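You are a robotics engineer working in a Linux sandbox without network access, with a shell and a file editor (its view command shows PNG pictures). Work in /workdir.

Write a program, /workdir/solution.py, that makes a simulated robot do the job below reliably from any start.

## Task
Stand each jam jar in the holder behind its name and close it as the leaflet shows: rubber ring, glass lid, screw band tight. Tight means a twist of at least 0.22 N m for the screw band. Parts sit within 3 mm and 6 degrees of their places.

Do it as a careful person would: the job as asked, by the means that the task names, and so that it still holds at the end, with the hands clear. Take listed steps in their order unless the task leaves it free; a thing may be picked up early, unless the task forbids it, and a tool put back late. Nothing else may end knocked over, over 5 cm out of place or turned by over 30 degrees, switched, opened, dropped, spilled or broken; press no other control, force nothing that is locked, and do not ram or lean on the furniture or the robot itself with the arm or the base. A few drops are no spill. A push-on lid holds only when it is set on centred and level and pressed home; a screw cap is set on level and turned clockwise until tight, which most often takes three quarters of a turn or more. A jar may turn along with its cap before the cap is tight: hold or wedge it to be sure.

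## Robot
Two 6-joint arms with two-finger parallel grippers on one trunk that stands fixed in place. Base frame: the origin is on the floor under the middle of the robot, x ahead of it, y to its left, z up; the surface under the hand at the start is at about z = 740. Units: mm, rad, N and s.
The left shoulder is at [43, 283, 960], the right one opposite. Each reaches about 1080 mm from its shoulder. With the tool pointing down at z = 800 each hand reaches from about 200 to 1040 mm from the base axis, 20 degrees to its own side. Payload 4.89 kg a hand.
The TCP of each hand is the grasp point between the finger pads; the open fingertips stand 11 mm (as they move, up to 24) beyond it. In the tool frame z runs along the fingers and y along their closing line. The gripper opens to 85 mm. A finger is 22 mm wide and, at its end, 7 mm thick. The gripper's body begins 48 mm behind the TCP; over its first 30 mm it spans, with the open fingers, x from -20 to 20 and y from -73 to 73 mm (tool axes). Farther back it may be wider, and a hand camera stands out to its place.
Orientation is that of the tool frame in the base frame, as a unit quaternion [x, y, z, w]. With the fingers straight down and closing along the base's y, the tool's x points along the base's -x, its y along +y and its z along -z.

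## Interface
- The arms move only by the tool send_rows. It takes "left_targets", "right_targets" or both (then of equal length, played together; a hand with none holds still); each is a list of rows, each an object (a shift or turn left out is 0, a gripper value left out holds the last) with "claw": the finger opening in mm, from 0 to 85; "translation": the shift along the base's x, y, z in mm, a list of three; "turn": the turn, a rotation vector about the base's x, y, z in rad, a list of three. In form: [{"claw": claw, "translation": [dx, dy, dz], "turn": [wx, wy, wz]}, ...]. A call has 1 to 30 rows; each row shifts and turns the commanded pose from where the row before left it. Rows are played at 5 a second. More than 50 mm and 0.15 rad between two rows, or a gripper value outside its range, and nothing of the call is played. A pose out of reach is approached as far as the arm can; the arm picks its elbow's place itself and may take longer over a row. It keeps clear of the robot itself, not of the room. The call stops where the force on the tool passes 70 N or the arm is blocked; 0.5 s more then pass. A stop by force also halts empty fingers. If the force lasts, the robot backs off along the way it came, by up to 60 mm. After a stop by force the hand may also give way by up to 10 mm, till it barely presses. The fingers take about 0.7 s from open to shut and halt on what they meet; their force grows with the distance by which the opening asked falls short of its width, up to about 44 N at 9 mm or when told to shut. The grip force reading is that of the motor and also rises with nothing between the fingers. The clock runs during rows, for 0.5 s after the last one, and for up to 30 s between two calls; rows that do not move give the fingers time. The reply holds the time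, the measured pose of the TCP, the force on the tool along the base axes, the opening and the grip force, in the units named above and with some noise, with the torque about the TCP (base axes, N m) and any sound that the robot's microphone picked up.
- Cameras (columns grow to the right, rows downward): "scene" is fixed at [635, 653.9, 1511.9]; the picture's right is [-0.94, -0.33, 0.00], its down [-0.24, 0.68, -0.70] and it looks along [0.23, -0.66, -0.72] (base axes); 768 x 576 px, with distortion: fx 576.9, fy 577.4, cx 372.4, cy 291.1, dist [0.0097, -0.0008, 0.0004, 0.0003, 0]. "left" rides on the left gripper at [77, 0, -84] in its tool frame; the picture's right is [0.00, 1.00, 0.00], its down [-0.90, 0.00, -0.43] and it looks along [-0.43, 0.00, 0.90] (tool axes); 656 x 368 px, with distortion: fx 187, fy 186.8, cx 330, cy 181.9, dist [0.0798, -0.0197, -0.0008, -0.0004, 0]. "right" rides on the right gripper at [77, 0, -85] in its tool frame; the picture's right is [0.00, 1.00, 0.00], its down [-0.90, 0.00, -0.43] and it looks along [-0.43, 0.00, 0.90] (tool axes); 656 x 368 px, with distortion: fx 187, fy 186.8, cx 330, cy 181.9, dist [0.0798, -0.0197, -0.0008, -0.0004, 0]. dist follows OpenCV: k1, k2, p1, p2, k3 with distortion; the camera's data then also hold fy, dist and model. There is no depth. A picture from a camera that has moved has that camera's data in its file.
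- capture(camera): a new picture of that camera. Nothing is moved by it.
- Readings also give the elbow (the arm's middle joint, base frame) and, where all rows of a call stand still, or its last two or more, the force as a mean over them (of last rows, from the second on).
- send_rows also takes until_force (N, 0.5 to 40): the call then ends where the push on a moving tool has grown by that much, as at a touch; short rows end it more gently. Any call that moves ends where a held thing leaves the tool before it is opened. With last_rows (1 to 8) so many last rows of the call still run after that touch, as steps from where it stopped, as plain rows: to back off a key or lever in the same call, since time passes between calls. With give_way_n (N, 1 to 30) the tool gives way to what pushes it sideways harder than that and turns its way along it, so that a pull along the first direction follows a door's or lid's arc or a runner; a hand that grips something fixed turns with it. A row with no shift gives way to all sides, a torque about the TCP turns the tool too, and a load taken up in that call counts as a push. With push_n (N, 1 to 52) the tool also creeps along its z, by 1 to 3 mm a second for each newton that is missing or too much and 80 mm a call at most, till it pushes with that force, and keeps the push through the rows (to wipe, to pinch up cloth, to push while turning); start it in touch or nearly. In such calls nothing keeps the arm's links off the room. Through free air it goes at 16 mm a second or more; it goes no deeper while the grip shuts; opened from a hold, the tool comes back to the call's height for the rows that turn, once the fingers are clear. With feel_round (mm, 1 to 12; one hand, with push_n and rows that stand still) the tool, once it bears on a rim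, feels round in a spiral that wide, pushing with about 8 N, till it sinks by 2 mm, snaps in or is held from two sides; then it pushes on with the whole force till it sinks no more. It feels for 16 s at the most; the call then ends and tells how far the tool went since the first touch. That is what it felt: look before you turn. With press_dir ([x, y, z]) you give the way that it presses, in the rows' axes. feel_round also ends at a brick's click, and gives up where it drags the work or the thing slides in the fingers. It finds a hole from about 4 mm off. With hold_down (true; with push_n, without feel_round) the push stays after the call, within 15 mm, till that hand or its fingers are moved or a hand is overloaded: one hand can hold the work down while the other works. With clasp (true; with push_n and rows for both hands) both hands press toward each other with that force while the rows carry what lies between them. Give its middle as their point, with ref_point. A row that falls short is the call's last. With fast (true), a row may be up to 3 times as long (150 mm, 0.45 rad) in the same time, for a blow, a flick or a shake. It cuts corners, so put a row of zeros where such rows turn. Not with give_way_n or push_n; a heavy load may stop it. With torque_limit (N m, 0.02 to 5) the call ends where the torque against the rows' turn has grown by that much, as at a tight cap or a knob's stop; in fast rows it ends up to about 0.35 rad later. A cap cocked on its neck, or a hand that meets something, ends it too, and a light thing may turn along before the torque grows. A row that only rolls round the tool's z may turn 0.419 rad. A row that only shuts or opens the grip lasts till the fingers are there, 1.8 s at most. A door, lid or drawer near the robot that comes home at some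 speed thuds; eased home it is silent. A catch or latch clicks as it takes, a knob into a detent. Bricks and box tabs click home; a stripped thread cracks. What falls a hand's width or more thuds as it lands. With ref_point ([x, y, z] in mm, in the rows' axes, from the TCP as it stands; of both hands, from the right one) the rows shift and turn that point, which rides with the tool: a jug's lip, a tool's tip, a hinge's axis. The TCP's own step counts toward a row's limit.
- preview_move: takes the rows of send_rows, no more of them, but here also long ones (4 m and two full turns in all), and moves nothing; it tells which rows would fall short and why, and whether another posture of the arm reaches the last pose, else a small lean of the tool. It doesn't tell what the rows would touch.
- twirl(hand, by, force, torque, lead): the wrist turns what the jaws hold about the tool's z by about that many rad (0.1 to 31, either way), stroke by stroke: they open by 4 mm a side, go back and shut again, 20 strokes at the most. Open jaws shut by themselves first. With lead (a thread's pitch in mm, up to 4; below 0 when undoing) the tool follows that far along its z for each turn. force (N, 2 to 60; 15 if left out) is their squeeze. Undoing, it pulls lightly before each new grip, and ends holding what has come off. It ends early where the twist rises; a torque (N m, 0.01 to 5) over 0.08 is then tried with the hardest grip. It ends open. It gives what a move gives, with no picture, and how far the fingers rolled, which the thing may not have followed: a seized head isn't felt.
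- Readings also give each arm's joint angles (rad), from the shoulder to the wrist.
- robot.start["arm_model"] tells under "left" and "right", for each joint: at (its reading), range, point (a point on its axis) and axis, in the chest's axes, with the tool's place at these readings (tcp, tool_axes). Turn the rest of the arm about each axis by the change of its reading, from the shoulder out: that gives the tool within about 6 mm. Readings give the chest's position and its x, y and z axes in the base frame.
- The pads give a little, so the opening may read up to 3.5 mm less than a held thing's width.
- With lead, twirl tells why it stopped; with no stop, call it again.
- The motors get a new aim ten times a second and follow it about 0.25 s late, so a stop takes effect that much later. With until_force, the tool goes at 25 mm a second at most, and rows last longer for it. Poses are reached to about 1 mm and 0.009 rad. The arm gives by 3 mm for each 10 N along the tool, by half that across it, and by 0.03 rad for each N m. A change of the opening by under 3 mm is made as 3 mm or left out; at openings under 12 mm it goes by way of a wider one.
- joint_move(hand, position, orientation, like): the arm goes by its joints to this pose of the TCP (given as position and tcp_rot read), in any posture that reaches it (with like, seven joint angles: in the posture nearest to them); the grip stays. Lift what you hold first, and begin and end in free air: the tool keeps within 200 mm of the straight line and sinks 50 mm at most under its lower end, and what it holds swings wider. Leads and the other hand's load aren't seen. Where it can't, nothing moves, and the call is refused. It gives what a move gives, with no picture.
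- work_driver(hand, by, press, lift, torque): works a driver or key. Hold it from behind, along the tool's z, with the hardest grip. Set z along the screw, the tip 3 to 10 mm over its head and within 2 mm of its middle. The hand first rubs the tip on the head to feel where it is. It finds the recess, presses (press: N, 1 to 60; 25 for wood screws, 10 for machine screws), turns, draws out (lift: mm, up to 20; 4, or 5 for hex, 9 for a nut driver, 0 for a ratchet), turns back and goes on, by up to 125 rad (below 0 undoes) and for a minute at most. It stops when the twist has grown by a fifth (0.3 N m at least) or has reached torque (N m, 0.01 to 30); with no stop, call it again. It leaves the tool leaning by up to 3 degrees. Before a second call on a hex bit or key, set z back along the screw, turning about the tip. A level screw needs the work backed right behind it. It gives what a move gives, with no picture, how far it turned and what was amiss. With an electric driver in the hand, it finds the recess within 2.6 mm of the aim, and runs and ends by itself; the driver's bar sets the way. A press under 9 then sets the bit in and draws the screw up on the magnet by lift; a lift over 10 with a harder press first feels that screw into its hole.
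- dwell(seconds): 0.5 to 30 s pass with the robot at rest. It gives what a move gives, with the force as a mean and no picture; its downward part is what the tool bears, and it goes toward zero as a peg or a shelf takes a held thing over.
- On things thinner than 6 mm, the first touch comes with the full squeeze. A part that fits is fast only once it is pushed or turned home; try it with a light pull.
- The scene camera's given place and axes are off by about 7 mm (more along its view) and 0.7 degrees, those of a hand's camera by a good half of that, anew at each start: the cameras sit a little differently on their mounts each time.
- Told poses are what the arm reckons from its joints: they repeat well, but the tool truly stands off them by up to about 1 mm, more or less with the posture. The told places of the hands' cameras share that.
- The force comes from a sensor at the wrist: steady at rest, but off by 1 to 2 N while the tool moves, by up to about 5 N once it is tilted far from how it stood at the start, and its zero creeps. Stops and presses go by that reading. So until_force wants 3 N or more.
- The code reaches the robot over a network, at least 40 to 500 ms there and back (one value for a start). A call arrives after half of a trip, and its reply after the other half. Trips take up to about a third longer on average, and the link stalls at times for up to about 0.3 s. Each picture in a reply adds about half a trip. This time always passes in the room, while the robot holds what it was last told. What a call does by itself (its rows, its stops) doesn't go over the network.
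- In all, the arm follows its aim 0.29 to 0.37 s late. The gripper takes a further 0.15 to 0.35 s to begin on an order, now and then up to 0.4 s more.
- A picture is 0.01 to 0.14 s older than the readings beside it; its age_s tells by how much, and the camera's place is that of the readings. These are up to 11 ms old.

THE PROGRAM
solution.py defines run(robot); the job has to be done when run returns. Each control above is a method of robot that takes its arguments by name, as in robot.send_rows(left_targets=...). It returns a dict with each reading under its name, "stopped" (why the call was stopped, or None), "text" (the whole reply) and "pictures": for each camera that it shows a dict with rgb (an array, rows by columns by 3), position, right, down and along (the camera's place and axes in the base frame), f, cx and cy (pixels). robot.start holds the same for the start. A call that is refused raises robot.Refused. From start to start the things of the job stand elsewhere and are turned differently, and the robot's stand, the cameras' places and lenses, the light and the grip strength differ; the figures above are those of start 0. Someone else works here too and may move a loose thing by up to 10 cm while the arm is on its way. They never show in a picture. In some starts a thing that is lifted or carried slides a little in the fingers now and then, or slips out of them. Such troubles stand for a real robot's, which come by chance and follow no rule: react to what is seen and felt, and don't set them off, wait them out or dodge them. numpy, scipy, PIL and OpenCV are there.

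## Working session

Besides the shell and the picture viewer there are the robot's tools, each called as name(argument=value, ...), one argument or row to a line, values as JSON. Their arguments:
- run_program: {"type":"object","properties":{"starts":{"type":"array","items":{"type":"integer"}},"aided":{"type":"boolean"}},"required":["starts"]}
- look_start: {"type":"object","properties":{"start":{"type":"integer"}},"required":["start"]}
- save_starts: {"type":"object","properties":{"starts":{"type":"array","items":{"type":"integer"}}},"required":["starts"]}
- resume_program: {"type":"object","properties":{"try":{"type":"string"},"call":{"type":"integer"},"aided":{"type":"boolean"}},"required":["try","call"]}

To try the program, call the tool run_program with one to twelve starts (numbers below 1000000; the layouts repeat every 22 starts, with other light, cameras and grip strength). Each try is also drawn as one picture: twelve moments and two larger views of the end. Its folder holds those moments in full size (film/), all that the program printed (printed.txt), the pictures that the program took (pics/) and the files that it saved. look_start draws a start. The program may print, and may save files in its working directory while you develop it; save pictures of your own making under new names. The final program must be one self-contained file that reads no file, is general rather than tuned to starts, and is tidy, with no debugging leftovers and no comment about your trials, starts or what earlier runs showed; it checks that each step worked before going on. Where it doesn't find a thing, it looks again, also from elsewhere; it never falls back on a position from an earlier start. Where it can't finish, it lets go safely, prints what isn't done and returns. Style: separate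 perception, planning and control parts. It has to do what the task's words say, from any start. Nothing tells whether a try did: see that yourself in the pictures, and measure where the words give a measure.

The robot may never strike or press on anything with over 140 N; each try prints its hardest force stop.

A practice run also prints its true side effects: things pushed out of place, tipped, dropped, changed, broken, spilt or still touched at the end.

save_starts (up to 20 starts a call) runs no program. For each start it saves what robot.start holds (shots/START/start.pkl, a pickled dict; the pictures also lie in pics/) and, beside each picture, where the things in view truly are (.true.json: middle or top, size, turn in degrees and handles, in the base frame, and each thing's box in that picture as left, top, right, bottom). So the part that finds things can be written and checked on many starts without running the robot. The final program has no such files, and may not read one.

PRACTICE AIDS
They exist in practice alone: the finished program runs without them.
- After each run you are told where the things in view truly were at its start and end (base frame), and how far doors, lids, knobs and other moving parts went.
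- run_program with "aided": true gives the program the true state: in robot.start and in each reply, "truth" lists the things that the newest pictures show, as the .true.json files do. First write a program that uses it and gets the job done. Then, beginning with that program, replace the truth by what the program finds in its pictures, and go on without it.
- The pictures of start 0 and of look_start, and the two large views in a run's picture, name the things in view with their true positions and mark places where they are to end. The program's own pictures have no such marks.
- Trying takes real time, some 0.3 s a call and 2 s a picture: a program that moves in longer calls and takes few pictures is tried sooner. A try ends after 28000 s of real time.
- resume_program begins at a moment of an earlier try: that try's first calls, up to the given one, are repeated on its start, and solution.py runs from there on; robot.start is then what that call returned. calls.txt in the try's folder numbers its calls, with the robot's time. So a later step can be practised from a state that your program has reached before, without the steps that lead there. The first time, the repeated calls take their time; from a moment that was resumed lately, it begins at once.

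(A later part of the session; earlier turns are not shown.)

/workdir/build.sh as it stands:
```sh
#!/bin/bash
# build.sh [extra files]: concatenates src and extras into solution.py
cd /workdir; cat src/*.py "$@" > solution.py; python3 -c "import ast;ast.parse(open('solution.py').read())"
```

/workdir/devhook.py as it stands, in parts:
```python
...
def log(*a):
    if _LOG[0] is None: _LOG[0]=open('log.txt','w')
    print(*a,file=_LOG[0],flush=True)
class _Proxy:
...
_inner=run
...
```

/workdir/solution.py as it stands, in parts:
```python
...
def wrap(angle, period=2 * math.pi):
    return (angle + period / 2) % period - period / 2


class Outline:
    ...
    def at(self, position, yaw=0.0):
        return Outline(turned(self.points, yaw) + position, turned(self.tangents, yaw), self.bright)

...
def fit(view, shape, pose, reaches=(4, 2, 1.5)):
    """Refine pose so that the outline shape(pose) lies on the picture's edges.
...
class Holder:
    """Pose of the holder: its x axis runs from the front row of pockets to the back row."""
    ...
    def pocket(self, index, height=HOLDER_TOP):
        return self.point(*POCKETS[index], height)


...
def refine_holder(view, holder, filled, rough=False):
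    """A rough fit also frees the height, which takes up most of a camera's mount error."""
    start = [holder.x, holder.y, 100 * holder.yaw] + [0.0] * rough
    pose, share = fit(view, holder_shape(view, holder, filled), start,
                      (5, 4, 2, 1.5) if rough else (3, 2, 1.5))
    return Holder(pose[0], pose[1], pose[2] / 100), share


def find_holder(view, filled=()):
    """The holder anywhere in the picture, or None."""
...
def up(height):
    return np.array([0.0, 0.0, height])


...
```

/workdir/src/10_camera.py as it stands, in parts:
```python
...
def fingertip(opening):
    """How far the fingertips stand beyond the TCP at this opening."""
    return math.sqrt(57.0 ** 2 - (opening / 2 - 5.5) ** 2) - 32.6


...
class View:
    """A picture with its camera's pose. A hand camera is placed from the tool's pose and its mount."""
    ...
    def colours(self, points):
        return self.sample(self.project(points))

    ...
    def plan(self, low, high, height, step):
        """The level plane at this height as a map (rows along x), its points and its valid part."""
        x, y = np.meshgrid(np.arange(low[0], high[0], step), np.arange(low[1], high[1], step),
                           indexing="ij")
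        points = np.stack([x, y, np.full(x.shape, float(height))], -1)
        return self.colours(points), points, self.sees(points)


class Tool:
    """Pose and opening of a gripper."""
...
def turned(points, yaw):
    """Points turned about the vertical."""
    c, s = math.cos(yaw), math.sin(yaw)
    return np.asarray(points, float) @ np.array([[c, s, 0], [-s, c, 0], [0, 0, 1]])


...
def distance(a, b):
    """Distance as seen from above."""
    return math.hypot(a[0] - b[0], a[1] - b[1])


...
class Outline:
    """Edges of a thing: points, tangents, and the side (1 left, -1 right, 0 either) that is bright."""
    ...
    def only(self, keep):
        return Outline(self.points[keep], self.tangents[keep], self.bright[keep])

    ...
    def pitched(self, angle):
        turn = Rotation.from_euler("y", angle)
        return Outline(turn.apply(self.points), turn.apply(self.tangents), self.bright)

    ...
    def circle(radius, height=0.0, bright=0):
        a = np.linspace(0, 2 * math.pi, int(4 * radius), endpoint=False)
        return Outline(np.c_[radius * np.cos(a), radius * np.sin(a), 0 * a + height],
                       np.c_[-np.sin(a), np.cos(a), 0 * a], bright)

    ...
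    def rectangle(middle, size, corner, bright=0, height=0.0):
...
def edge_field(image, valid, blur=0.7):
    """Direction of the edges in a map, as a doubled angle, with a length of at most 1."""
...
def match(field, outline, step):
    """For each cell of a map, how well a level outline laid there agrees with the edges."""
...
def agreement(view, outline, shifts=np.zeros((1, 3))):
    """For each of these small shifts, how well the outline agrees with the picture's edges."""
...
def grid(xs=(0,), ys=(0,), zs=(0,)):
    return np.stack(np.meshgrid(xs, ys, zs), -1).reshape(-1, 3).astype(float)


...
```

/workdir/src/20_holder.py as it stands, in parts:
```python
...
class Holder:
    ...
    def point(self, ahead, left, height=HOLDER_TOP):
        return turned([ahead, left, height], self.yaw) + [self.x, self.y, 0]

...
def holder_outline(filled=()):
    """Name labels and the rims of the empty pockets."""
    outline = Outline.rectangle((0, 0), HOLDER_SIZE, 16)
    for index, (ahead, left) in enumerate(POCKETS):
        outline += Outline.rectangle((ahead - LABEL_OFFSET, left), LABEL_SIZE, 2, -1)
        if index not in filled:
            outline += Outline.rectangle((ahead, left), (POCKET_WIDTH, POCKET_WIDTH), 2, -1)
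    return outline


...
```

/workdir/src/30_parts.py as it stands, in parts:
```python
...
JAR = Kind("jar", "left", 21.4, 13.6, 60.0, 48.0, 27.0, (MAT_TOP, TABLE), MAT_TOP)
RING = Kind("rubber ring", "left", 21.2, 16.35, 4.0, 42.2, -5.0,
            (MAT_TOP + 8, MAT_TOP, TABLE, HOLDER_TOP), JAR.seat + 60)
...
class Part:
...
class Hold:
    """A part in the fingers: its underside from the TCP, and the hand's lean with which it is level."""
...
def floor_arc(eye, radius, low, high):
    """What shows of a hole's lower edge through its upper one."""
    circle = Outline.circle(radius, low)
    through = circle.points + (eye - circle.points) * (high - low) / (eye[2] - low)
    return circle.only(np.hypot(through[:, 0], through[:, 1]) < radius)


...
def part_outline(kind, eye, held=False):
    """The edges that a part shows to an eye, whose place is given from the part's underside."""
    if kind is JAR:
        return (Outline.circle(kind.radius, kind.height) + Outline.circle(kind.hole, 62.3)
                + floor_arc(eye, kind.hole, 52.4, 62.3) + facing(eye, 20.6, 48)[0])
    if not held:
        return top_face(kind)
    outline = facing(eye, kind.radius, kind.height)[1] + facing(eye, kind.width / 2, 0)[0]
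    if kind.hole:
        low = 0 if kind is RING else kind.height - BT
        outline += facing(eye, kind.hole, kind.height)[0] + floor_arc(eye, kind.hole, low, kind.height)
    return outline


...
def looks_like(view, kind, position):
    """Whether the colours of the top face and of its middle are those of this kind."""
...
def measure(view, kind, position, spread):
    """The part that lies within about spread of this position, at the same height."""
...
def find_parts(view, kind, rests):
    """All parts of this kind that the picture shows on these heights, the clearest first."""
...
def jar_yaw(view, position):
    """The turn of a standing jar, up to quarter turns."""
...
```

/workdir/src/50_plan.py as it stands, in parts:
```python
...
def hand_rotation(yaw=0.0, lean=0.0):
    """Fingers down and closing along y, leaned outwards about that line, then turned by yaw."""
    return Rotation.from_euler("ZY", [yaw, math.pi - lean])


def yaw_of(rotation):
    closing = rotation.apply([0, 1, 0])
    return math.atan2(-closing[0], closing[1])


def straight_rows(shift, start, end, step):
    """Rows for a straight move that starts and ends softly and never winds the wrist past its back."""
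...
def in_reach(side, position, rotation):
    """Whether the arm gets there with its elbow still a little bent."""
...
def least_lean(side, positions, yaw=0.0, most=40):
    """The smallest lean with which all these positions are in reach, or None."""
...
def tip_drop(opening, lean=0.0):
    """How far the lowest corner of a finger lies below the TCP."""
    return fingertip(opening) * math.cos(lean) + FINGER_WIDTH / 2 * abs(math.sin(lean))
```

View /workdir/v/a.png

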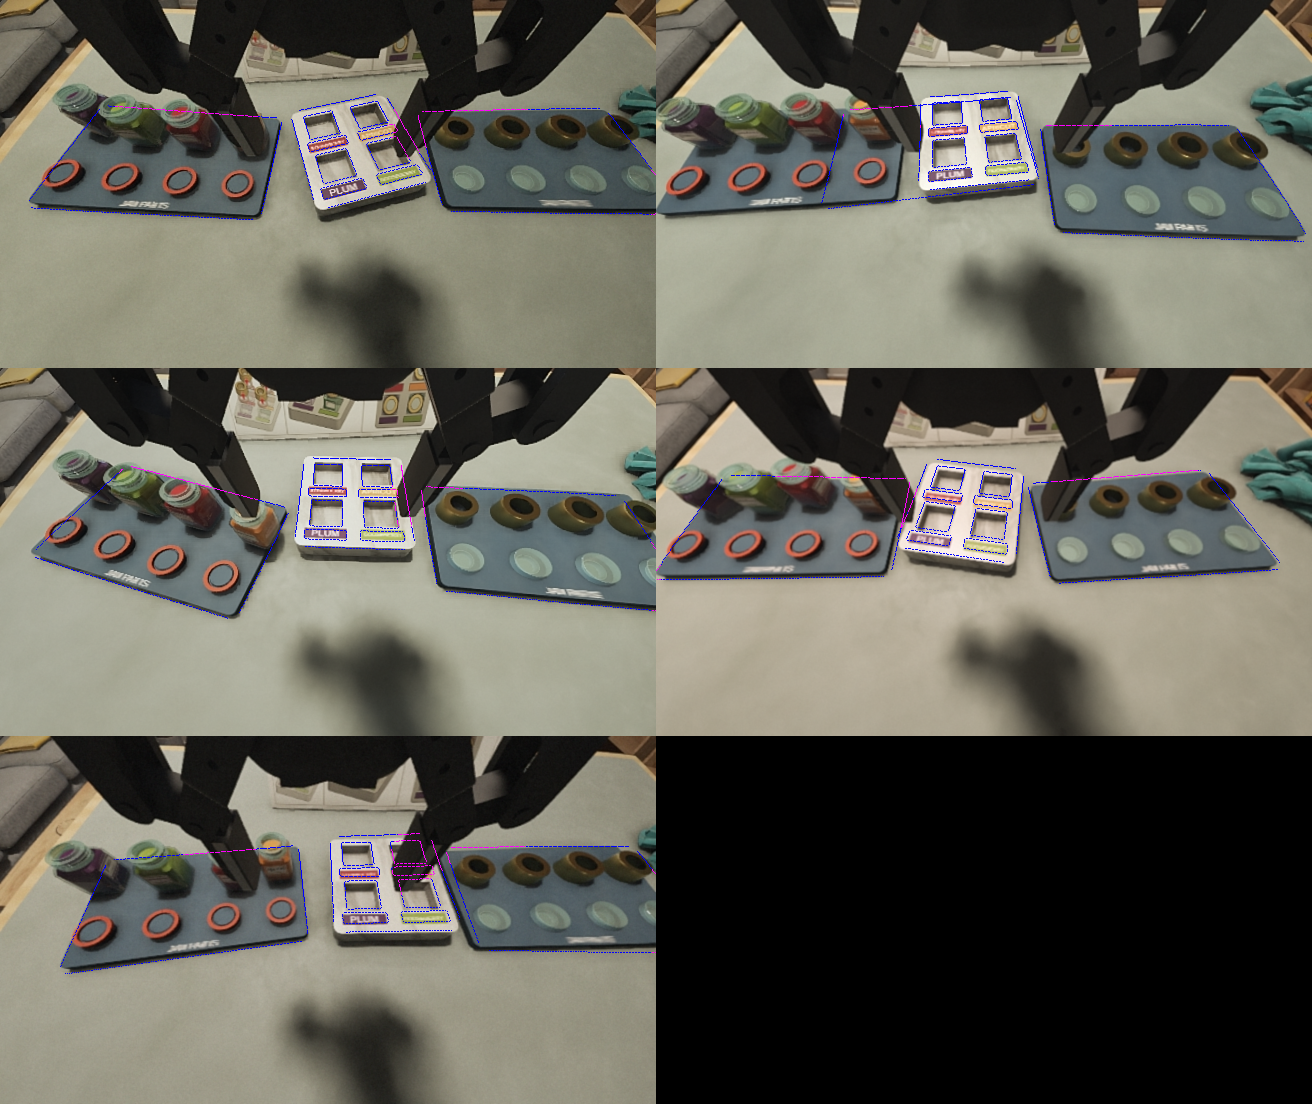

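```bash
cd /workdir && sed -i 's/kind.height - BT/kind.height - 8/' src/30_parts.py && cat > src/00_head.py <<'E'
"""Stand four jam jars in their holder and close each with its ring, lid and band.

The holder is drawn towards the robot, where both hands reach all pockets from straight above,
is filled in the leaflet's order, and is pushed back to its place.
Lengths are in mm, angles in rad, forces in N, all in the robot's base frame.
"""
import itertools
import math
from dataclasses import dataclass
from functools import cached_property

import cv2
import numpy as np
from scipy.optimize import least_squares, linear_sum_assignment
from scipy.spatial.transform import Rotation

# The table and the set
TABLE = 740.0
WORK_AREA = ((570, -660), (1130, 660))
MAT_TOP, MAT_SIZE = TABLE + 12, (185.5, 309.5)
HOLDER_TOP, HOLDER_SIZE, HOLDER_CORNER = TABLE + 30, (180.0, 170.0), 16.0
POCKETS = ((50.0, -41.0), (50.0, 41.0), (-30.0, -41.0), (-30.0, 41.0))
POCKET_WIDTH = 49.4
LABEL_SIZE, LABEL_OFFSET = (16.7, 62.0), 39.0
JAR_WIDTH = 48.0
BAND_TOP = 825.0
FLAVOURS = {"apricot": (0.51, -0.63), "strawberry": (0.75, -0.06),  # logs of red and blue over green
            "gooseberry": (-0.10, -0.63), "plum": (0.25, 0.13)}

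# The robot
SIDES = {"left": 1, "right": -1}
SHOULDER = (60.0, 420.0, 960.0)
ARM_SPAN, ARM_OFFSET, WRIST_LINK, HAND_LENGTH = 809.0, 134.0, 100.0, 142.0
FINGER_WIDTH, CAMERA_OFFSET, FULLY_OPEN = 22.0, 77.0, 85.0

# The way of working
WORK_X = 685.0          # where the holder's middle stands while it is filled
CLEAR = BAND_TOP + 12   # nothing on the table reaches this height
STROKE = 2.0            # the wrist turns this far either way
TWIST = 0.35            # N m to which a band is tightened
TRIES = 5


E
python3 - <<'E'
p='/workdir/src/20_holder.py';s=open(p).read()
s=s.replace("outline = Outline.rectangle((0, 0), HOLDER_SIZE, 16)","outline = Outline.rectangle((0, 0), HOLDER_SIZE, HOLDER_CORNER)")
s=s.rstrip()+'''


def find_mat(view, sign):
    """Place and turn (x, y, yaw) of the parts' mat on this side, or None."""
    step = 4.0
    image, points, valid = view.plan(*WORK_AREA, MAT_TOP, step)
    field, top = edge_field(image, valid), Outline.rectangle((0, 0), MAT_SIZE, 10, -1)
    beside = sign * points[..., 1] > 100
    score, yaw = max(((match(field, top.at([0, 0, 0], yaw), step) * beside, yaw)
                      for yaw in np.radians(np.arange(-30, 31, 2))), key=lambda item: item[0].max())
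    middle = points.reshape(-1, 3)[score.argmax()]
    sight = turned(view.origin - middle, -yaw) - top.points
    near = np.cross(sight, top.tangents)[:, 2] > 0
    outline = top.only(~near) + top.only(near).at(up(TABLE - MAT_TOP))
    pose, share = fit(view, lambda p: outline.at([p[0], p[1], MAT_TOP + p[3]], p[2] / 100),
                      [middle[0], middle[1], 100 * yaw, 0], (8, 5, 3, 2))
    return np.array([pose[0], pose[1], pose[2] / 100]) if share > 0.45 else None


'''
open(p,'w').write(s)
E
cat > src/40_held.py <<'E'
def measure_closely(view, part):
    """A part's place and what it rests on, from a picture taken just above it; None if it has gone."""
    kind, options = part.kind, []
    for rest in kind.rests:
        sight = part.position + up(kind.height) - view.origin
        guess = part.position + sight * (rest - part.position[2]) / sight[2]
        options.append(measure(view, kind, guess, 6))
    best = max(options, key=lambda option: option.share)
    outline = part_outline(kind, view.origin - best.position)
    free, _ = fit(view, outline.at, best.position, (2, 1.5))
    part = min(options, key=lambda option: abs(option.position[2] - free[2])
               - 2 * (option.position[2] == kind.rests[0]))
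    if part.share < 0.5 or not looks_like(view, kind, part.position):
        return None
    if kind is JAR:
        part.yaw = jar_yaw(view, part.position)
    return part


def measure_hold(view, hold):
    """How the part sits in the fingers now, or None if the picture does not show it there."""
    yaw, tcp = yaw_of(view.tool.rotation), view.tool.position
    outline = part_outline(hold.kind, turned(view.origin - tcp, -yaw) - hold.offset, True)

    def shape(pose):
        return outline.pitched(math.radians(sum(pose[3:]))).at(hold.offset + pose[:3]).at(tcp, yaw)

    shifts = grid(np.arange(-9.0, 9.1), (0,), np.arange(-10.0, 3.1))
    starts = []
    for pitch in (0, -6, 6, -12, 12, -20, 20):
        score = agreement(view, shape([0, 0, 0, pitch]), turned(shifts, yaw))
        starts.append((score.max(), [*shifts[score.argmax()], pitch]))
    pose, share = max((fit(view, shape, start, (3, 2, 1.5)) for start in (np.zeros(3), starts[0][1][:3])),
                      key=lambda item: item[1] - 0.01 * np.linalg.norm(item[0]))
    tilted, tilted_share = fit(view, shape, max(starts, key=lambda item: item[0])[1], (2, 1.5))
    if abs(tilted[3]) > 3 and tilted_share > share + 0.05:
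        pose, share = tilted, tilted_share
    if share < 0.5:
        return None
    pitch = math.radians(sum(pose[3:]))
    offset = Rotation.from_euler("y", -pitch).apply(hold.offset + pose[:3])
    return Hold(hold.kind, offset, hold.lean + pitch)


def tint(colours):
    red, green, blue = np.median(np.reshape(colours, (-1, 3)), axis=0) + 4
    return np.log([red / green, blue / green])


def read_names(view, holder):
    """The flavour that each pocket's label stands for, by the labels' colours."""
    patch = grid((-7, -6, 6, 7), np.arange(-28.0, 29.0))
    tints = [tint(view.colours(turned(patch, holder.yaw) + holder.point(ahead - LABEL_OFFSET, left)))
             for ahead, left in POCKETS]
    cost = [[np.sum((seen - known) ** 2) for known in FLAVOURS.values()] for seen in tints]
    return [list(FLAVOURS)[index] for index in linear_sum_assignment(cost)[1]]


def read_jar(view, hold):
    """The flavour of the jar in the fingers, and whether its label faces the camera."""
    def front(heights):
        points = grid((-JAR_WIDTH / 2,), np.arange(-13.0, 13.5), heights) + hold.offset
        return view.colours(turned(points, yaw_of(view.tool.rotation)) + view.tool.position)

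    jam, label = front(np.arange(42.0, 46.5)), front(np.arange(23.0, 37.0))
    flavour = min(FLAVOURS, key=lambda name: np.linalg.norm(tint(jam) - FLAVOURS[name]))
    return flavour, bool(np.percentile(label[:, 2], 70) > 1.7 * np.median(jam[:, 2]) + 10)


def find_mouth(view, position):
    """The jar whose open mouth is near this position, whether or not it has its ring."""
    outline = Outline.circle(JAR.hole, 62.3) + floor_arc(view.origin - position, JAR.hole, 52.4, 62.3)
    shifts = grid(np.arange(-3, 3.1, 0.5), np.arange(-3, 3.1, 0.5))
    start = shifts[agreement(view, outline.at(position), shifts).argmax()]
    shift, share = fit(view, lambda pose: outline.at(position + [*pose, 0]), start[:2], (2, 1.5))
    return Part(JAR, position + [*shift, 0], share)


E
cat >> src/50_plan.py <<'E'
def look_station(side, target, height, rotation):
    """The TCP's place that brings the camera as nearly over the target as the arm reaches."""
    for offset in np.linspace(CAMERA_OFFSET, 0, 8):
        station = np.r_[target[:2], height] + turned([offset, 0, 0], yaw_of(rotation))
        if in_reach(side, station, rotation):
            break
    return station


def box_distance(points, size, corner=0.0):
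    """Distance of points from a rounded rectangle about the origin, below 0 inside it."""
    beyond = np.abs(np.asarray(points)[..., :2]) - (np.array(size) / 2 - corner)
    return np.linalg.norm(np.maximum(beyond, 0), axis=-1) + np.minimum(beyond.max(-1), 0) - corner


@dataclass
class Grasp:
    position: np.ndarray
    yaw: float
    lean: float
    opening: float
    merit: float


def plan_grasps(side, part, neighbours):
    """The ways to take a part, best first: within reach, upright, with room for the fingers."""
    kind, grasps = part.kind, []
    yaws = part.yaw + np.radians([0, 90, -90] if kind is JAR else range(-90, 91, 15))
    tips = part.position[2] + max(kind.pinch, RING_LOW_PINCH if part.position[2] != RING.rests[0] else -9)
    for yaw, opening in itertools.product(yaws[np.abs(yaws) < STROKE + 0.3], kind.width + np.array([14, 8])):
        tcp = np.r_[part.position[:2], tips + fingertip(kind.width)]
        lean = least_lean(side, [tcp, tcp + up(CLEAR - min(tips, part.position[2]))], yaw, 25)
        if lean is None:
            continue
        room = min([box_distance(turned(other.position - part.position, -yaw), (FINGER_WIDTH, opening + 22))
                    - 0.55 * other.kind.width for other in neighbours], default=99)
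        tcp = np.r_[part.position[:2], tips + tip_drop(kind.width, lean)]
        tcp -= turned([(tcp[2] - part.position[2] - kind.height * 0.6) * math.tan(lean), 0, 0], yaw)
        merit = min(room, 8) + 0.3 * (opening - kind.width) - 20 * lean - abs(yaw)
        grasps.append(Grasp(tcp, yaw, lean, opening, merit))
    return sorted(grasps, key=lambda grasp: -grasp.merit)


def slide_clearance(start, end, mats):
    """The least gap between the holder and the mats on a straight slide between poses (x, y, yaw)."""
    corners = grid((-0.5, 0.5), (-0.5, 0.5))
    rounded = corners * [HOLDER_SIZE[0] - 2 * HOLDER_CORNER, HOLDER_SIZE[1] - 2 * HOLDER_CORNER, 0]
    gap = 99.0
    for (x, y, yaw), (mat_x, mat_y, mat_yaw) in itertools.product(np.linspace(start, end, 16), mats):
        apart = np.array([x - mat_x, y - mat_y, 0])
        own = box_distance(turned(turned(rounded, yaw) + apart, -mat_yaw), MAT_SIZE, 8) - HOLDER_CORNER
        other = box_distance(turned(turned(corners * [*MAT_SIZE, 0], mat_yaw) - apart, -yaw),
                             HOLDER_SIZE, HOLDER_CORNER) + 3
        gap = min(gap, own.min(), other.min())
    return gap


def plan_draw(holder, mats):
    """Two poses by which the holder comes to the work place: a small step aside, then straight."""
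    def merit(path):
        aside, end = path
        return min(slide_clearance(aside, end, mats), 9) - 0.04 * abs(end[1]) - 0.1 * abs(aside[1] - holder.y)

    return max(((np.array([holder.x, holder.y + step, holder.yaw]), np.array([WORK_X, y, holder.yaw]))
                for step in range(-12, 13, 3) for y in range(-60, 61, 15)), key=merit)


def plan_return(holder, home, mats):
    """The next push towards home: its direction against the holder's axis, and the pose it ends in."""
    here = np.array([holder.x, holder.y, holder.yaw])

    def push_from(start):
        options = []
        for short, step in itertools.product((0, 10, 20), range(-16, 17, 4)):
            end = np.array([home.x - short, home.y + step, holder.yaw + np.clip(home.yaw - holder.yaw, -0.5, 0.5)])
            heading = math.atan2(end[1] - start[1], max(end[0] - start[0], 1))
            slant = max(abs(heading - start[2]), abs(heading - end[2]))
            options.append((min(slide_clearance(start, end, mats), 8) - 0.15 * math.hypot(short, step)
                            - 100 * max(slant - 0.25, 0), end))
        return max(options, key=lambda option: option[0])

    merit, end = push_from(here)
    if merit < 0:
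        starts = [here + [0, step, 0] for step in range(-180, 181, 15) if step]
        starts = [start for start in starts if slide_clearance(here, start, mats) > 2]
        merits = [push_from(start)[0] - 0.01 * distance(start, here) for start in starts]
        if starts and max(merits) > merit + 3:
            start = starts[int(np.argmax(merits))]
            return math.copysign(math.pi / 2, start[1] - here[1]), start
    return 0.0, end


E
cat > src/60_arm.py <<'E'
# =================================================================== control

class Setback(Exception):
    """A step did not work out; it may be tried again."""


class Arm:
    """One arm with its gripper and camera, moved by absolute poses."""

    def __init__(self, robot, side):
        self.robot, self.side, self.sign = robot, side, SIDES[side]
        self.mount = self.hold = None
        self.read(robot.start)
        self.resync()

    def read(self, reply):
        self.position = np.array(reply[self.side + "_position"], float)
        self.rotation = Rotation.from_quat(reply[self.side + "_tcp_rot"])
        self.opening = reply[self.side + "_grip_width"]
        self.squeeze = reply[self.side + "_finger_force"]

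    def resync(self):
        self.aim, self.aim_rotation = self.position, self.rotation

    @property
    def yaw(self):
        return yaw_of(self.aim_rotation)

    @property
    def underside(self):
        """Where the held part is."""
        return self.position + turned(self.hold.offset, self.yaw)

    @property
    def overhang(self):
        """How far fingers and held part reach below the TCP."""
        return max(fingertip(self.opening) + 3, -self.hold.offset[2] if self.hold else 0)

    def play(self, rows, **options):
        """Send rows; returns why they were stopped, or None."""
        for first in range(0, len(rows), 30):
            reply = self.robot.send_rows(**{self.side + "_targets": rows[first:first + 30]}, **options)
            self.read(reply)
            if reply["stopped"]:
                break
        return reply["stopped"]

    def travel(self, position=None, rotation=None, opening=None, step=45.0, **options):
        """Go in a straight line, starting and ending softly; returns why it was stopped, or None."""
        position = self.aim if position is None else np.array(position, float)
        rotation = self.aim_rotation if rotation is None else rotation
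        rows = straight_rows(position - self.aim, self.aim_rotation, rotation, step)
        if opening is not None:
            rows[0]["claw"] = float(opening)
        stopped = self.play(rows + [{"translation": [0, 0, 0]}], **options)
        miss = (self.rotation * rotation.inv()).as_rotvec()
        if stopped or np.linalg.norm(self.position - position) > 3 or np.linalg.norm(miss) > 0.03:
            self.resync()
        else:
            self.aim = position + 0.3 * (self.position - position)
            self.aim_rotation = Rotation.from_rotvec(0.5 * miss) * rotation
        return stopped

    def move(self, position=None, rotation=None, opening=None, step=45.0):
        """A move through free air, which has to arrive."""
        goal = self.aim if position is None else position
        stopped = self.travel(position, rotation, opening, step)
        if stopped and self.hold and self.still_holds():
            stopped = self.travel(goal, rotation, opening, step)
        if stopped or np.linalg.norm(self.position - goal) > 6:
            raise Setback(f"the {self.side} hand did not arrive ({stopped or 'out of reach'})")

    def rise(self):
        """Go straight up until all is clear below."""
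        if self.position[2] < CLEAR + self.overhang - 5:
            self.move(np.r_[self.aim[:2], CLEAR + self.overhang], step=25.0)

    def go(self, position, rotation, opening=None):
        """Reach a pose over everything that stands on the table."""
        step = 30.0 if self.hold else 45.0
        self.rise()
        if position[2] < CLEAR + self.overhang - 12:
            self.move(np.r_[position[:2], CLEAR + self.overhang], rotation, opening, step)
            step = 20.0
        self.move(position, rotation, opening, step)

    def settle(self, position, rotation, tolerance=0.3, tries=8):
        """Repeat a short move until the hand's reading is sideways within the tolerance."""
        for attempt in range(tries):
            self.move(position + up(0.5 * (attempt % 2)), rotation, step=12.0)
            askew = (self.rotation * rotation.inv()).magnitude()
            if distance(self.position, position) < tolerance * (1 + attempt / tries) and askew < 0.008:
                return

    def feel(self, position, force=5.0, step=5.0):
        """Move until something is touched; tells whether it was."""
        return bool(self.travel(position, step=step, until_force=force))

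    def press(self, force, seconds=1.0, **options):
        """Creep straight down, pushing with this force at most."""
        self.play([{"translation": [0, 0, 0]}] * round(5 * seconds), push_n=force, press_dir=[0, 0, -1],
                  **options)
        self.resync()

    def sink(self, force, floor):
        """Creep down until the hand rests on something, or the TCP has passed the floor's height."""
        for _ in range(10):
            before = self.position[2]
            self.press(force, 1.2)
            if before - self.position[2] < 0.5 or self.position[2] < floor:
                return

    def screw(self, angle, push, twist):
        """Turn the held part about its axis, pushing down; tells whether the twist stopped it."""
        count = math.ceil(abs(angle) / 0.125)
        rows = [{"turn": [0, 0, angle / count]}] * count
        stopped = self.play(rows, push_n=push, press_dir=[0, 0, -1], torque_limit=twist,
                            ref_point=turned(self.hold.offset, self.yaw).tolist())
        self.resync()
        return bool(stopped)

    def grip(self, opening):
        self.play([{"claw": float(opening)}] * 2)

    def pinch_lightly(self, width):
        """Shut the fingers until they just touch, so that rubber keeps its shape."""
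        aim = width - 0.6
        for _ in range(10):
            self.grip(aim)
            if 0.45 <= self.squeeze <= 1.6:
                return
            aim += -0.25 if self.squeeze < 0.45 else 0.25
            self.grip(width + 5)
        raise Setback("the fingers found no light grip")

    def release(self, width):
        self.hold = None
        self.grip(width + 11)

    def look(self):
        picture = self.robot.capture(camera=self.side)["pictures"][self.side]
        return View(picture, Tool(self.position, self.rotation, self.opening), self.mount)

    def still_holds(self, view=None):
        """Look how the part sits in the fingers now; let go of the idea of it if it has gone."""
        kind = self.hold.kind
        self.hold = measure_hold(view or self.look(), self.hold) if self.opening > kind.width - 4 else None
        return self.hold is not None


E
```

```text
(no output)
```

```bash
cd /workdir && python3 - <<'E'
p='/workdir/src/50_plan.py';s=open(p).read()
a=s.index('def look_station');b=s.index('def box_distance')
s=s[:a]+'''def reachable(side, position, rotation):
    """This position, or the nearest one towards the shoulder that the arm reaches."""
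    position = np.array(position, float)
    inwards = np.array([SHOULDER[0], SIDES[side] * SHOULDER[1], position[2]]) - position
    while not in_reach(side, position, rotation):
        position += 0.005 * inwards
    return position


'''+s[b:]
s=s.replace("tips = part.position[2] + max(kind.pinch, RING_LOW_PINCH if part.position[2] != RING.rests[0] else -9)",
"tips = part.position[2] + (kind.pinch if part.position[2] == kind.rests[0] else max(kind.pinch, 0.8))")
open(p,'w').write(s)
p='/workdir/src/60_arm.py';s=open(p).read()
s=s.replace('''            reply = self.robot.send_rows(**{self.side + "_targets": rows[first:first + 30]}, **options)
''','''            try:
                reply = self.robot.send_rows(**{self.side + "_targets": rows[first:first + 30]}, **options)
            except self.robot.Refused as refusal:
                raise Setback(f"a move was refused ({refusal})") from None
''')
s=s.replace("abs(angle) / 0.125","abs(angle) / 0.135")
a=s.index('    def still_holds')
s=s[:a]+'''    def still_holds(self, view=None):
        """Whether the part is still in the fingers; notes how it sits there now."""
        kind = self.hold.kind
        if self.opening < kind.width - 4:
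            return False
        seen = measure_hold(view or self.look(), self.hold)
        self.hold = seen or self.hold
        return seen is not None or kind is not RING

    def check_hold(self, view=None):
        if not self.still_holds(view):
            raise Setback(f"a {self.hold.kind.name} slipped out of the fingers")

    def hover(self, underside, yaw):
        """Bring the held part level to this place, from above."""
        position, rotation = underside - turned(self.hold.offset, yaw), hand_rotation(yaw, self.hold.lean)
        self.move(np.r_[position[:2], max(self.aim[2], position[2])], rotation, step=30.0)
        self.settle(position, rotation)


'''
open(p,'w').write(s)
E
cat > src/70_job.py <<'E'
class Holding:
    """The holder: where it is, and how it is brought to the work place and back."""

    def __init__(self, arms):
        self.arms = arms
        self.holder = self.home = self.names = None
        self.mats = []
        self.stacks = [[] for _ in POCKETS]

    @property
    def filled(self):
        return [index for index, stack in enumerate(self.stacks) if stack]

    def use(self, side):
        """This arm, once the other one is out of its way."""
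        for arm in self.arms.values():
            if arm.side != side:
                arm.park()
        return self.arms[side]

    def locate(self, arm):
        """Look for the holder from above, first where it was last seen."""
        stations = [(800, 40), (700, 0), (700, 150), (800, 170), (660, -120)]
        stations = [(x, y * arm.sign) for x, y in stations]
        if self.holder:
            stations.insert(0, (self.holder.x + 45, self.holder.y))
        rotation = hand_rotation(0, arm.hold.lean if arm.hold else 0)
        for x, y in stations:
            arm.go(reachable(arm.side, [x, y, 935], rotation), rotation, None if arm.hold else FULLY_OPEN)
            view = arm.look()
            holder = find_holder(view, self.filled)
            if holder:
                self.holder = holder if arm.mount is None else refine_holder(view, holder, self.filled)[0]
                self.home = self.home or self.holder
                return view
        raise Setback("the holder was not found")

    def survey_mats(self):
        """Look down into the gap on either side of the holder's place."""
        self.mats = []
        for side in ("left", "right"):
            arm = self.use(side)
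            arm.go(reachable(side, [880, self.home.y + arm.sign * 170, 950], hand_rotation()),
                   hand_rotation(), FULLY_OPEN)
            mat = find_mat(arm.look(), arm.sign)
            if mat is not None:
                self.mats.append(mat)

    def draw(self):
        """Draw the holder to the work place by the wall between its front pockets."""
        self.locate(self.use("left"))
        for _ in range(2):
            if abs(self.holder.x - WORK_X) < 30 and abs(self.holder.y) < 80:
                return
            if not self.mats:
                self.survey_mats()
            arm = self.use("left" if self.holder.y > 30 else "right")
            self.locate(arm)
            wall = self.holder.point(-31, 0, MAT_TOP + 2)
            lean = least_lean(arm.side, [wall + up(25), wall + up(100)], self.holder.yaw)
            if lean is None:
                raise Setback("the holder is out of reach")
            rotation = hand_rotation(self.holder.yaw, lean)
            grasp = wall + up(tip_drop(32, lean)) - turned([20 * math.sin(lean), 0, 0], self.holder.yaw)
            arm.go(grasp + up(35), rotation, 58)
            if arm.feel(grasp, 10) and arm.position[2] > grasp[2] + 5:
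                raise Setback("the fingers missed the holder's pockets")
            arm.grip(0)
            if arm.opening > 25:
                for x, y, _ in plan_draw(self.holder, self.mats):
                    if arm.feel(grasp + [x - self.holder.x, y - self.holder.y, 0], 35, 10):
                        break
                self.holder = Holder(*(arm.position - grasp)[:2] + [self.holder.x, self.holder.y], self.holder.yaw)
            arm.grip(58)
            self.locate(arm)
        raise Setback("the holder did not come to the work place")

    def calibrate(self, side):
        """Find how this hand's camera sits on its mount, and read the holder's names."""
        arm, views = self.use(side), []
        self.locate(arm)
        for degrees, aside, height in ((0, 50, 850), (0, -50, 850), (0, 0, 905), (75, 0, 850), (130, 0, 850),
                                       (-80, 0, 850)):
            rotation = hand_rotation(self.holder.yaw + arm.sign * math.radians(degrees))
            station = self.holder.point(0, 0, height) + turned([50, aside, 0], yaw_of(rotation))
            arm.move(reachable(side, station, rotation), rotation, FULLY_OPEN)
            views.append(arm.look())
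        mount, holder, share = calibrate(views, [refine_holder(view, self.holder, (), True)[0] for view in views])
        if share < 0.6:
            raise Setback(f"the {side} camera's pictures of the holder do not agree")
        arm.mount, self.holder, self.names = mount, holder, read_names(views[2], holder)

    def push(self, arm, face, end):
        """Push the holder with the open fingertips to a pose (x, y, yaw), along its axis turned by face."""
        def hand(pose, gap):
            back = (HOLDER_SIZE[1 if face else 0] + FINGER_WIDTH) / 2 + gap
            middle = np.r_[pose[:2], MAT_TOP + 3 + fingertip(FULLY_OPEN)]
            return middle - turned([back, 0, 0], pose[2] + face), hand_rotation(pose[2] + face)

        start = np.array([self.holder.x, self.holder.y, self.holder.yaw])
        end = start + (end - start) / math.ceil(distance(start, end) / 140)
        position, rotation = hand(start, 10)
        arm.go(np.r_[position[:2], CLEAR + 15], rotation, FULLY_OPEN)
        if arm.feel(position, 8):
            raise Setback("the fingers met something beside the holder")
        arm.move(*hand(start, 3), step=10.0)
        if not arm.travel(*hand(end, 0), step=10.0, until_force=35):
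            self.holder = Holder(*end)
        arm.move(arm.aim - turned([10, 0, 0], arm.yaw), step=10.0)

    def give_back(self):
        """Push the holder back to where it stood."""
        self.survey_mats()
        arm = self.use("left" if self.home.y > 30 else "right")
        for _ in range(6):
            self.locate(arm)
            if (distance(self.holder.point(0, 0), self.home.point(0, 0)) < 32
                    and abs(self.holder.yaw - self.home.yaw) < 0.25):
                return
            self.push(arm, *plan_return(self.holder, self.home, self.mats))
        raise Setback("the holder did not go back to its place")


class Job:
    """The steps of the leaflet."""

    def __init__(self, robot):
        self.arms = {side: Arm(robot, side) for side in SIDES}
        self.bench = Holding(self.arms)
        self.origin = None      # the grasp by which the held part was taken
        self.tried = []         # where parts of the present kind were reached for

    # ---- taking parts

    def search(self, arm, kind):
        """The loose parts of this kind, and all else that may be in the fingers' way."""
        for x, y in ((900, 270), (760, 270), (760, 60), (880, 440), (700, -120)):
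            arm.go(reachable(arm.side, [x, arm.sign * y, 950], hand_rotation()), hand_rotation(), FULLY_OPEN)
            view = arm.look()
            parts = [part for part in find_parts(view, kind, kind.rests)
                     if all(distance(part.position, self.bench.holder.pocket(index)) > 30
                            for index in self.bench.filled)]
            if parts:
                return parts, find_parts(view, BAND, BAND.rests[:1]) if kind is LID else []
        raise Setback(f"no {kind.name} was found")

    def fetch(self, arm, kind):
        """Pick up the part of this kind that is easiest to take."""
        parts, others = self.search(arm, kind)

        def grasps_for(part):
            return plan_grasps(arm.side, part, [other for other in parts + others
                                                if distance(other.position, part.position) > 20])

        def misses(part):
            return sum(distance(part.position, place) < 20 for place in self.tried)

        part = max(parts, key=lambda part: max([grasp.merit for grasp in grasps_for(part)], default=-99)
                   + 20 * part.share - 8 * misses(part))
        earlier = misses(part)
        self.tried.append(part.position)
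        arm.go(reachable(arm.side, part.position + up(kind.height + 53), hand_rotation()), hand_rotation())
        part = measure_closely(arm.look(), part)
        if part is None or not grasps_for(part):
            raise Setback(f"a {kind.name} cannot be taken where it was seen")
        grasps = grasps_for(part)
        grasp = grasps[earlier % len(grasps)]
        rotation = hand_rotation(grasp.yaw, grasp.lean)
        over = grasp.position + up(part.position[2] + kind.height + 8 - grasp.position[2] + tip_drop(kind.width))
        arm.move(over + up(10), rotation, grasp.opening)
        arm.settle(over, rotation, 0.6)
        if arm.feel(grasp.position, 7) and arm.position[2] > grasp.position[2] + 2:
            raise Setback(f"the fingers met something beside a {kind.name}")
        if kind is RING:
            arm.pinch_lightly(kind.width)
        else:
            arm.grip(kind.width - 8)
        if abs(arm.opening - kind.width) > 3:
            raise Setback(f"the fingers did not close on a {kind.name}")
        self.origin = grasp
        arm.hold = Hold(kind, turned(part.position - arm.position, -grasp.yaw) * [1, 0, 1], grasp.lean)
        arm.move(arm.aim + up(24), step=4.0 if kind is RING else 12.0)
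        arm.rise()

    def put_back(self, arm):
        """Set down what is held where it was taken from."""
        held = arm.still_holds()
        if held or arm.hold.kind is RING:
            arm.go(self.origin.position + up(15), hand_rotation(self.origin.yaw, self.origin.lean))
        if held:
            arm.feel(self.origin.position)
        arm.release(arm.hold.kind.width)

    # ---- setting parts in their places

    def look_into(self, arm, index, turn=0.0):
        """A picture from straight above a pocket and the middle of its jar, wherever the holder now is."""
        bench = self.bench
        for _ in range(3):
            rotation = hand_rotation(bench.holder.yaw + turn, arm.hold.lean if arm.hold else 0)
            station = (bench.holder.pocket(index, CLEAR + arm.overhang)
                       + turned([CAMERA_OFFSET, 0, 0], yaw_of(rotation)))
            arm.go(reachable(arm.side, station, rotation), rotation)
            view, stack = arm.look(), bench.stacks[index]
            if arm.hold:
                arm.check_hold(view)
            expected = bench.holder.pocket(index, JAR.seat)
            if not stack:
                holder, share = refine_holder(view, bench.holder, bench.filled)
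                middle = holder.pocket(index, JAR.seat)
                if share > 0.5:
                    bench.holder = holder
            elif LID in stack:
                top = measure(view, stack[-1], np.r_[expected[:2], stack[-1].seat], 3)
                middle, share = top.position, top.share
            else:
                jar = find_mouth(view, expected)
                middle, share = jar.position, jar.share
            if share > 0.5 and distance(middle, expected) < 4:
                return view, middle[:2]
            bench.locate(arm)
        raise Setback("the place for a part was not seen")

    def lower(self, arm, force, slack, search):
        """Lower the held part to its seat, feeling round for the way in if it stops short."""
        kind = arm.hold.kind
        floor = kind.seat - arm.hold.offset[2] - 4
        arm.sink(force, floor)
        if arm.underside[2] > kind.seat + slack:
            arm.press(force + 4, 2, feel_round=search)
            arm.sink(force, floor)
        if abs(arm.underside[2] - kind.seat) > 2.4:
            raise Setback(f"a {kind.name} did not go down to its seat")

    def stand_jar(self, arm, _):
        """Stand the held jar behind its name, its label to the front."""
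        view = arm.look()
        arm.check_hold(view)
        flavour, label_ahead = read_jar(view, arm.hold)
        index, turn = self.bench.names.index(flavour), 0 if label_ahead else arm.sign * math.pi / 2
        if self.bench.stacks[index]:
            raise Setback(f"a second jar looks like {flavour}")
        _, middle = self.look_into(arm, index, turn)
        arm.hover(np.r_[middle, HOLDER_TOP + 3], self.bench.holder.yaw + turn)
        self.lower(arm, 5, 2.4, 3)
        arm.release(JAR.width)
        self.bench.stacks[index].append(JAR)
        self.look_into(arm, index)

    def lay_ring(self, arm, index):
        """Lay the held ring round the jar's mouth."""
        _, middle = self.look_into(arm, index)
        tips = -fingertip(arm.opening) - arm.hold.offset[2]
        arm.hover(np.r_[middle, RING.seat + max(5, 3 - tips)], arm.yaw)
        arm.sink(3, RING.seat - 4 + fingertip(arm.opening))
        if abs(arm.position[2] - fingertip(arm.opening) - RING.seat) > 3:
            raise Setback("the fingers did not meet the jar's rim")
        arm.release(RING.width)
        for _ in range(3):
            view, middle = self.look_into(arm, index)
            ring = measure(view, RING, np.r_[middle, RING.seat], 5)
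            if ring.share < 0.5 or not looks_like(view, RING, ring.position):
                raise Setback("a ring did not stay on its jar")
            off = turned(ring.position - [*middle, RING.seat], -self.bench.holder.yaw)
            if np.linalg.norm(off) < 0.7:
                break
            self.centre_ring(arm, middle, math.atan2(off[1], off[0]))
        self.bench.stacks[index].append(RING)

    def centre_ring(self, arm, middle, direction):
        """Shut the fingers on the jar's neck, which lines up a ring that sticks out in this direction."""
        rotation = hand_rotation(self.bench.holder.yaw + wrap(direction + math.pi / 2, math.pi))
        position = np.r_[middle, RING.seat - 4 + fingertip(RING.width)]
        arm.move(np.r_[middle, arm.aim[2]], rotation, 58)
        arm.settle(position + up(14), rotation, 0.6)
        if not arm.feel(position):
            arm.grip(RING.width - 3)
            arm.release(RING.width)

    def lay_lid(self, arm, index):
        """Set the held lid with its plug into the jar's mouth."""
        _, middle = self.look_into(arm, index)
        arm.hover(np.r_[middle, LID.seat + 8], arm.yaw)
        self.lower(arm, 4, 1.0, 2.5)
        arm.release(LID.width)
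        view, middle = self.look_into(arm, index)
        if measure(view, LID, np.r_[middle, LID.seat], 2).share < 0.4:
            raise Setback("a lid did not stay on its jar")
        self.bench.stacks[index].append(LID)

    def screw_band(self, arm, index):
        """Set the held band over the lid and turn it until it is tight."""
        _, middle = self.look_into(arm, index)
        arm.hover(np.r_[middle, LID.seat + LID.height + 3], STROKE)
        floor = BAND.seat - arm.hold.offset[2]
        arm.sink(4, floor)
        if arm.underside[2] > BAND.seat + 7:
            arm.press(8, 2, feel_round=2)
            arm.sink(4, floor)
        if not BAND.seat + 2 < arm.underside[2] < BAND.seat + 13:
            raise Setback("a band did not go over its lid")
        tight = arm.screw(-2 * STROKE, 4, TWIST)
        if arm.underside[2] > BAND.seat + 6.5:
            raise Setback("a band did not take its thread")
        for _ in range(5):
            if tight and arm.screw(-0.3, 4, TWIST):
                break
            underside, offset = arm.underside, up(-BAND.pinch - fingertip(BAND.width))
            arm.release(BAND.width)
            arm.settle(np.r_[middle, underside[2]] - offset, hand_rotation(STROKE), 0.6)
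            arm.grip(BAND.width - 9)
            arm.hold = Hold(BAND, up(underside[2] - arm.position[2]), 0.0)
            tight = arm.screw(-2 * STROKE, 4, TWIST)
        depth = arm.underside[2] - BAND.seat
        arm.release(BAND.width)
        if not tight or abs(depth) > 2.5:
            raise Setback("a band did not get tight on its seat")
        self.bench.stacks[index].append(BAND)
        self.look_into(arm, index)

    # ---- the order of work

    def attempt(self, step, *arguments):
        """Do a step, trying again after a setback; tells whether it is done."""
        for _ in range(TRIES):
            try:
                step(*arguments)
                return True
            except Setback as setback:
                print(f"Setback: {setback}.")
                self.free_hands()
        return False

    def free_hands(self):
        """Set down what is held and draw back."""
        for arm in self.arms.values():
            try:
                if arm.hold:
                    self.put_back(arm)
                elif arm.position[2] < CLEAR:
                    arm.grip(max(arm.opening, 58))
                arm.rise()
            except Setback as setback:
                print(f"Setback: {setback}.")

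    def add(self, kind, place, index):
        arm = self.bench.use(kind.side)
        if not arm.hold:
            self.fetch(arm, kind)
        place(arm, index)

    def run(self):
        bench = self.bench
        steps = ((JAR, self.stand_jar), (RING, self.lay_ring), (LID, self.lay_lid), (BAND, self.screw_band))
        if self.attempt(bench.draw) and all(self.attempt(bench.calibrate, side) for side in ("right", "left")):
            for level, (kind, place) in enumerate(steps):
                self.tried = []
                for index, stack in enumerate(bench.stacks):
                    if kind is JAR or len(stack) == level:
                        self.attempt(self.add, kind, place, index)
        returned = bench.home is None or self.attempt(bench.give_back)
        for arm in self.arms.values():
            self.attempt(arm.park)
        undone = [f"{name}: no {kind.name}" for name, stack in zip(bench.names or FLAVOURS, bench.stacks)
                  for kind, _ in steps if kind not in stack]
        undone += [] if returned else ["the holder is not back in its place"]
        print("Not done: " + "; ".join(undone) if undone else "All four jars stand closed behind their names.")


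def run(robot):
    Job(robot).run()
E
python3 - <<'E'
p='/workdir/src/60_arm.py';s=open(p).read()
s=s.replace('''    def settle(self''','''    def park(self):
        place = [560.0, self.sign * 400.0, 950.0]
        if distance(self.position, place) > 20:
            self.go(place, hand_rotation())

    def settle(self''')
open(p,'w').write(s)
E
cat >> devhook.py <<'E'
_ROB=[None]
_KEY={'jar':'jam jar','rubber ring':'ring','glass lid':'lid','screw band':'band'}
_MID={'jar':31,'rubber ring':2,'glass lid':1,'screw band':10}
def _true(kind,pos):
    T=[t for t in (_ROB[0].truth or []) if _KEY[kind.name] in t['name']]
    if not T: return ''
    t=min(T,key=lambda t:np.linalg.norm(np.array(t['centre'])-up(_MID[kind.name])-pos))
    return f"| true-est {np.array(t['centre'])-up(_MID[kind.name])-pos} tilt {t['tilt']} yaw {t['yaw']} {t['name'][:5]}"
def _th(h):
    T=[t for t in (_ROB[0].truth or []) if 'holder' in t['name']]
    return f"H({h.x:.1f},{h.y:.1f},{math.degrees(h.yaw):.1f})"+(f" true {T[0]['centre'][:2]} {T[0]['yaw']+90}" if T else '') if h else 'None'
def _spy(name,fmt,callers=None):
    f=globals()[name]
    def g(*a,**k):
        import sys
        r=f(*a,**k)
        if callers is None or sys._getframe(1).f_code.co_name in callers: log('  =',name,fmt(r,*a))
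        return r
    globals()[name]=g
_pf=lambda p,*a: f"{p.kind.name} {p.position} sh {p.share:.2f} yaw {math.degrees(p.yaw):.0f} {_true(p.kind,p.position)}" if p else 'None'
_spy('measure_closely',_pf);_spy('find_mouth',_pf);_spy('measure',_pf,('look_into','lay_ring','lay_lid','screw_band','inspect','top_of'))
_spy('measure_hold',lambda r,v,h:f"{h.kind.name} off {r.offset} d {r.offset-h.offset} lean {math.degrees(r.lean):.1f} dl {math.degrees(r.lean-h.lean):.1f} {_true(h.kind,v.tool.position+turned(r.offset,yaw_of(v.tool.rotation)))}" if r else 'None')
_spy('find_holder',lambda r,*a:_th(r));_spy('refine_holder',lambda r,*a:f"{_th(r[0])} sh {r[1]:.2f}",('look_into','locate'))
_spy('calibrate',lambda r,*a:f"{np.degrees(r[0][:3])} {r[0][3:]} {_th(r[1])} sh {r[2]:.2f}")
_spy('find_parts',lambda r,v,k,*a:k.name+' '+' '.join(f"{p.position.round()}{p.share:.2f}" for p in r))
for _n in('read_jar','read_names','find_mat','plan_draw','plan_return'): _spy(_n,lambda r,*a:str(r))
_print=print
def print(*a,**k):
    if 'file' not in k: log('!!',*a)
    _print(*a,**k)
def run(robot):
    _ROB[0]=_Proxy(robot)
    try: _inner(_ROB[0])
    except Exception:
        log(_tb.format_exc());raise
E
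./build.sh devhook.py && python3 -c "
import solution" && wc -l src/*.py
```

```text
   43 src/00_head.py
  252 src/10_camera.py
  105 src/20_holder.py
  137 src/30_parts.py
   78 src/40_held.py
  143 src/50_plan.py
  171 src/60_arm.py
  371 src/70_job.py
 1300 total
```

run_program(
  starts=[1],
  aided=true,
)

```text
start 1: the program ran to its end; ended at 112 s after 49 calls; force stops 0; side effects: none; picture: runs/020_start1/film.png
truly, at the start (base frame, mm): marble jar holder middle [906.0, 11.0, 755.0], turned -89.0 degrees; strawberry jam jar middle [935.0, 239.0, 783.0], turned -86.0 degrees; apricot jam jar middle [942.0, 159.0, 783.0], turned -86.0 degrees; plum jam jar middle [923.0, 398.0, 783.0], turned -86.0 degrees; gooseberry jam jar middle [929.0, 318.0, 783.0], turned -86.0 degrees; rubber ring middle [841.0, 392.0, 762.0], turned -86.0 degrees; rubber ring middle [848.0, 312.0, 762.0], turned -86.0 degrees; rubber ring middle [854.0, 232.0, 762.0], turned -86.0 degrees; rubber ring middle [860.0, 153.0, 762.0], turned -86.0 degrees; glass lid middle [795.0, -175.0, 753.0], turned -74.0 degrees; glass lid middle [816.0, -252.0, 753.0], turned -74.0 degrees; glass lid middle [838.0, -329.0, 753.0], turned -74.0 degrees; glass lid middle [860.0, -406.0, 753.0], turned -74.0 degrees; screw band middle [874.0, -153.0, 762.0], turned -164.0 degrees; screw band middle [895.0, -230.0, 762.0], turned -164.0 degrees; screw band middle [917.0, -307.0, 762.0], turned -164.0 degrees
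truly, at the end (base frame, mm): marble jar holder middle [906.0, 11.0, 755.0], turned -89.0 degrees; strawberry jam jar middle [935.0, 239.0, 783.0], turned -86.0 degrees; apricot jam jar middle [942.0, 159.0, 783.0], turned -86.0 degrees; plum jam jar middle [923.0, 398.0, 783.0], turned -86.0 degrees; gooseberry jam jar middle [929.0, 318.0, 783.0], turned -86.0 degrees; rubber ring middle [841.0, 392.0, 762.0], turned -86.0 degrees; rubber ring middle [848.0, 312.0, 762.0], turned -86.0 degrees; rubber ring middle [854.0, 232.0, 762.0], turned -86.0 degrees; rubber ring middle [860.0, 153.0, 762.0], turned -86.0 degrees; glass lid middle [795.0, -175.0, 753.0], turned -74.0 degrees; glass lid middle [816.0, -252.0, 753.0], turned -74.0 degrees; glass lid middle [838.0, -329.0, 753.0], turned -74.0 degrees; glass lid middle [860.0, -406.0, 753.0], turned -74.0 degrees; screw band middle [874.0, -153.0, 762.0], turned -164.0 degrees; screw band middle [895.0, -230.0, 762.0], turned -164.0 degrees; screw band middle [917.0, -307.0, 762.0], turned -164.0 degrees
Setback: the right hand did not arrive (out of reach).
Setback: the left hand did not arrive (out of reach).
Setback: the left hand did not arrive (out of reach).
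Setback: the left hand did not arrive (out of reach).
Setback: the left hand did not arrive (out of reach).
Setback: the right hand did not arrive (out of reach).
Setback: the right hand did not arrive (out of reach).
Setback: the right hand did not arrive (out of reach).
Setback: the right hand did not arrive (out of reach).
Setback: the right hand did not arrive (out of reach).
Not done: apricot: no jar; apricot: no rubber ring; apricot: no glass lid; apricot: no screw band; strawberry: no jar; strawberry: no rubber ring; strawberry: no glass lid; strawberry: no screw band; gooseberry: no jar; gooseberry: no rubber ring; gooseberry: no glass lid; gooseberry: no screw band; plum: no jar; plum: no rubber ring; plum: no glass lid; plum: no screw band; the holder is not back in its place
```

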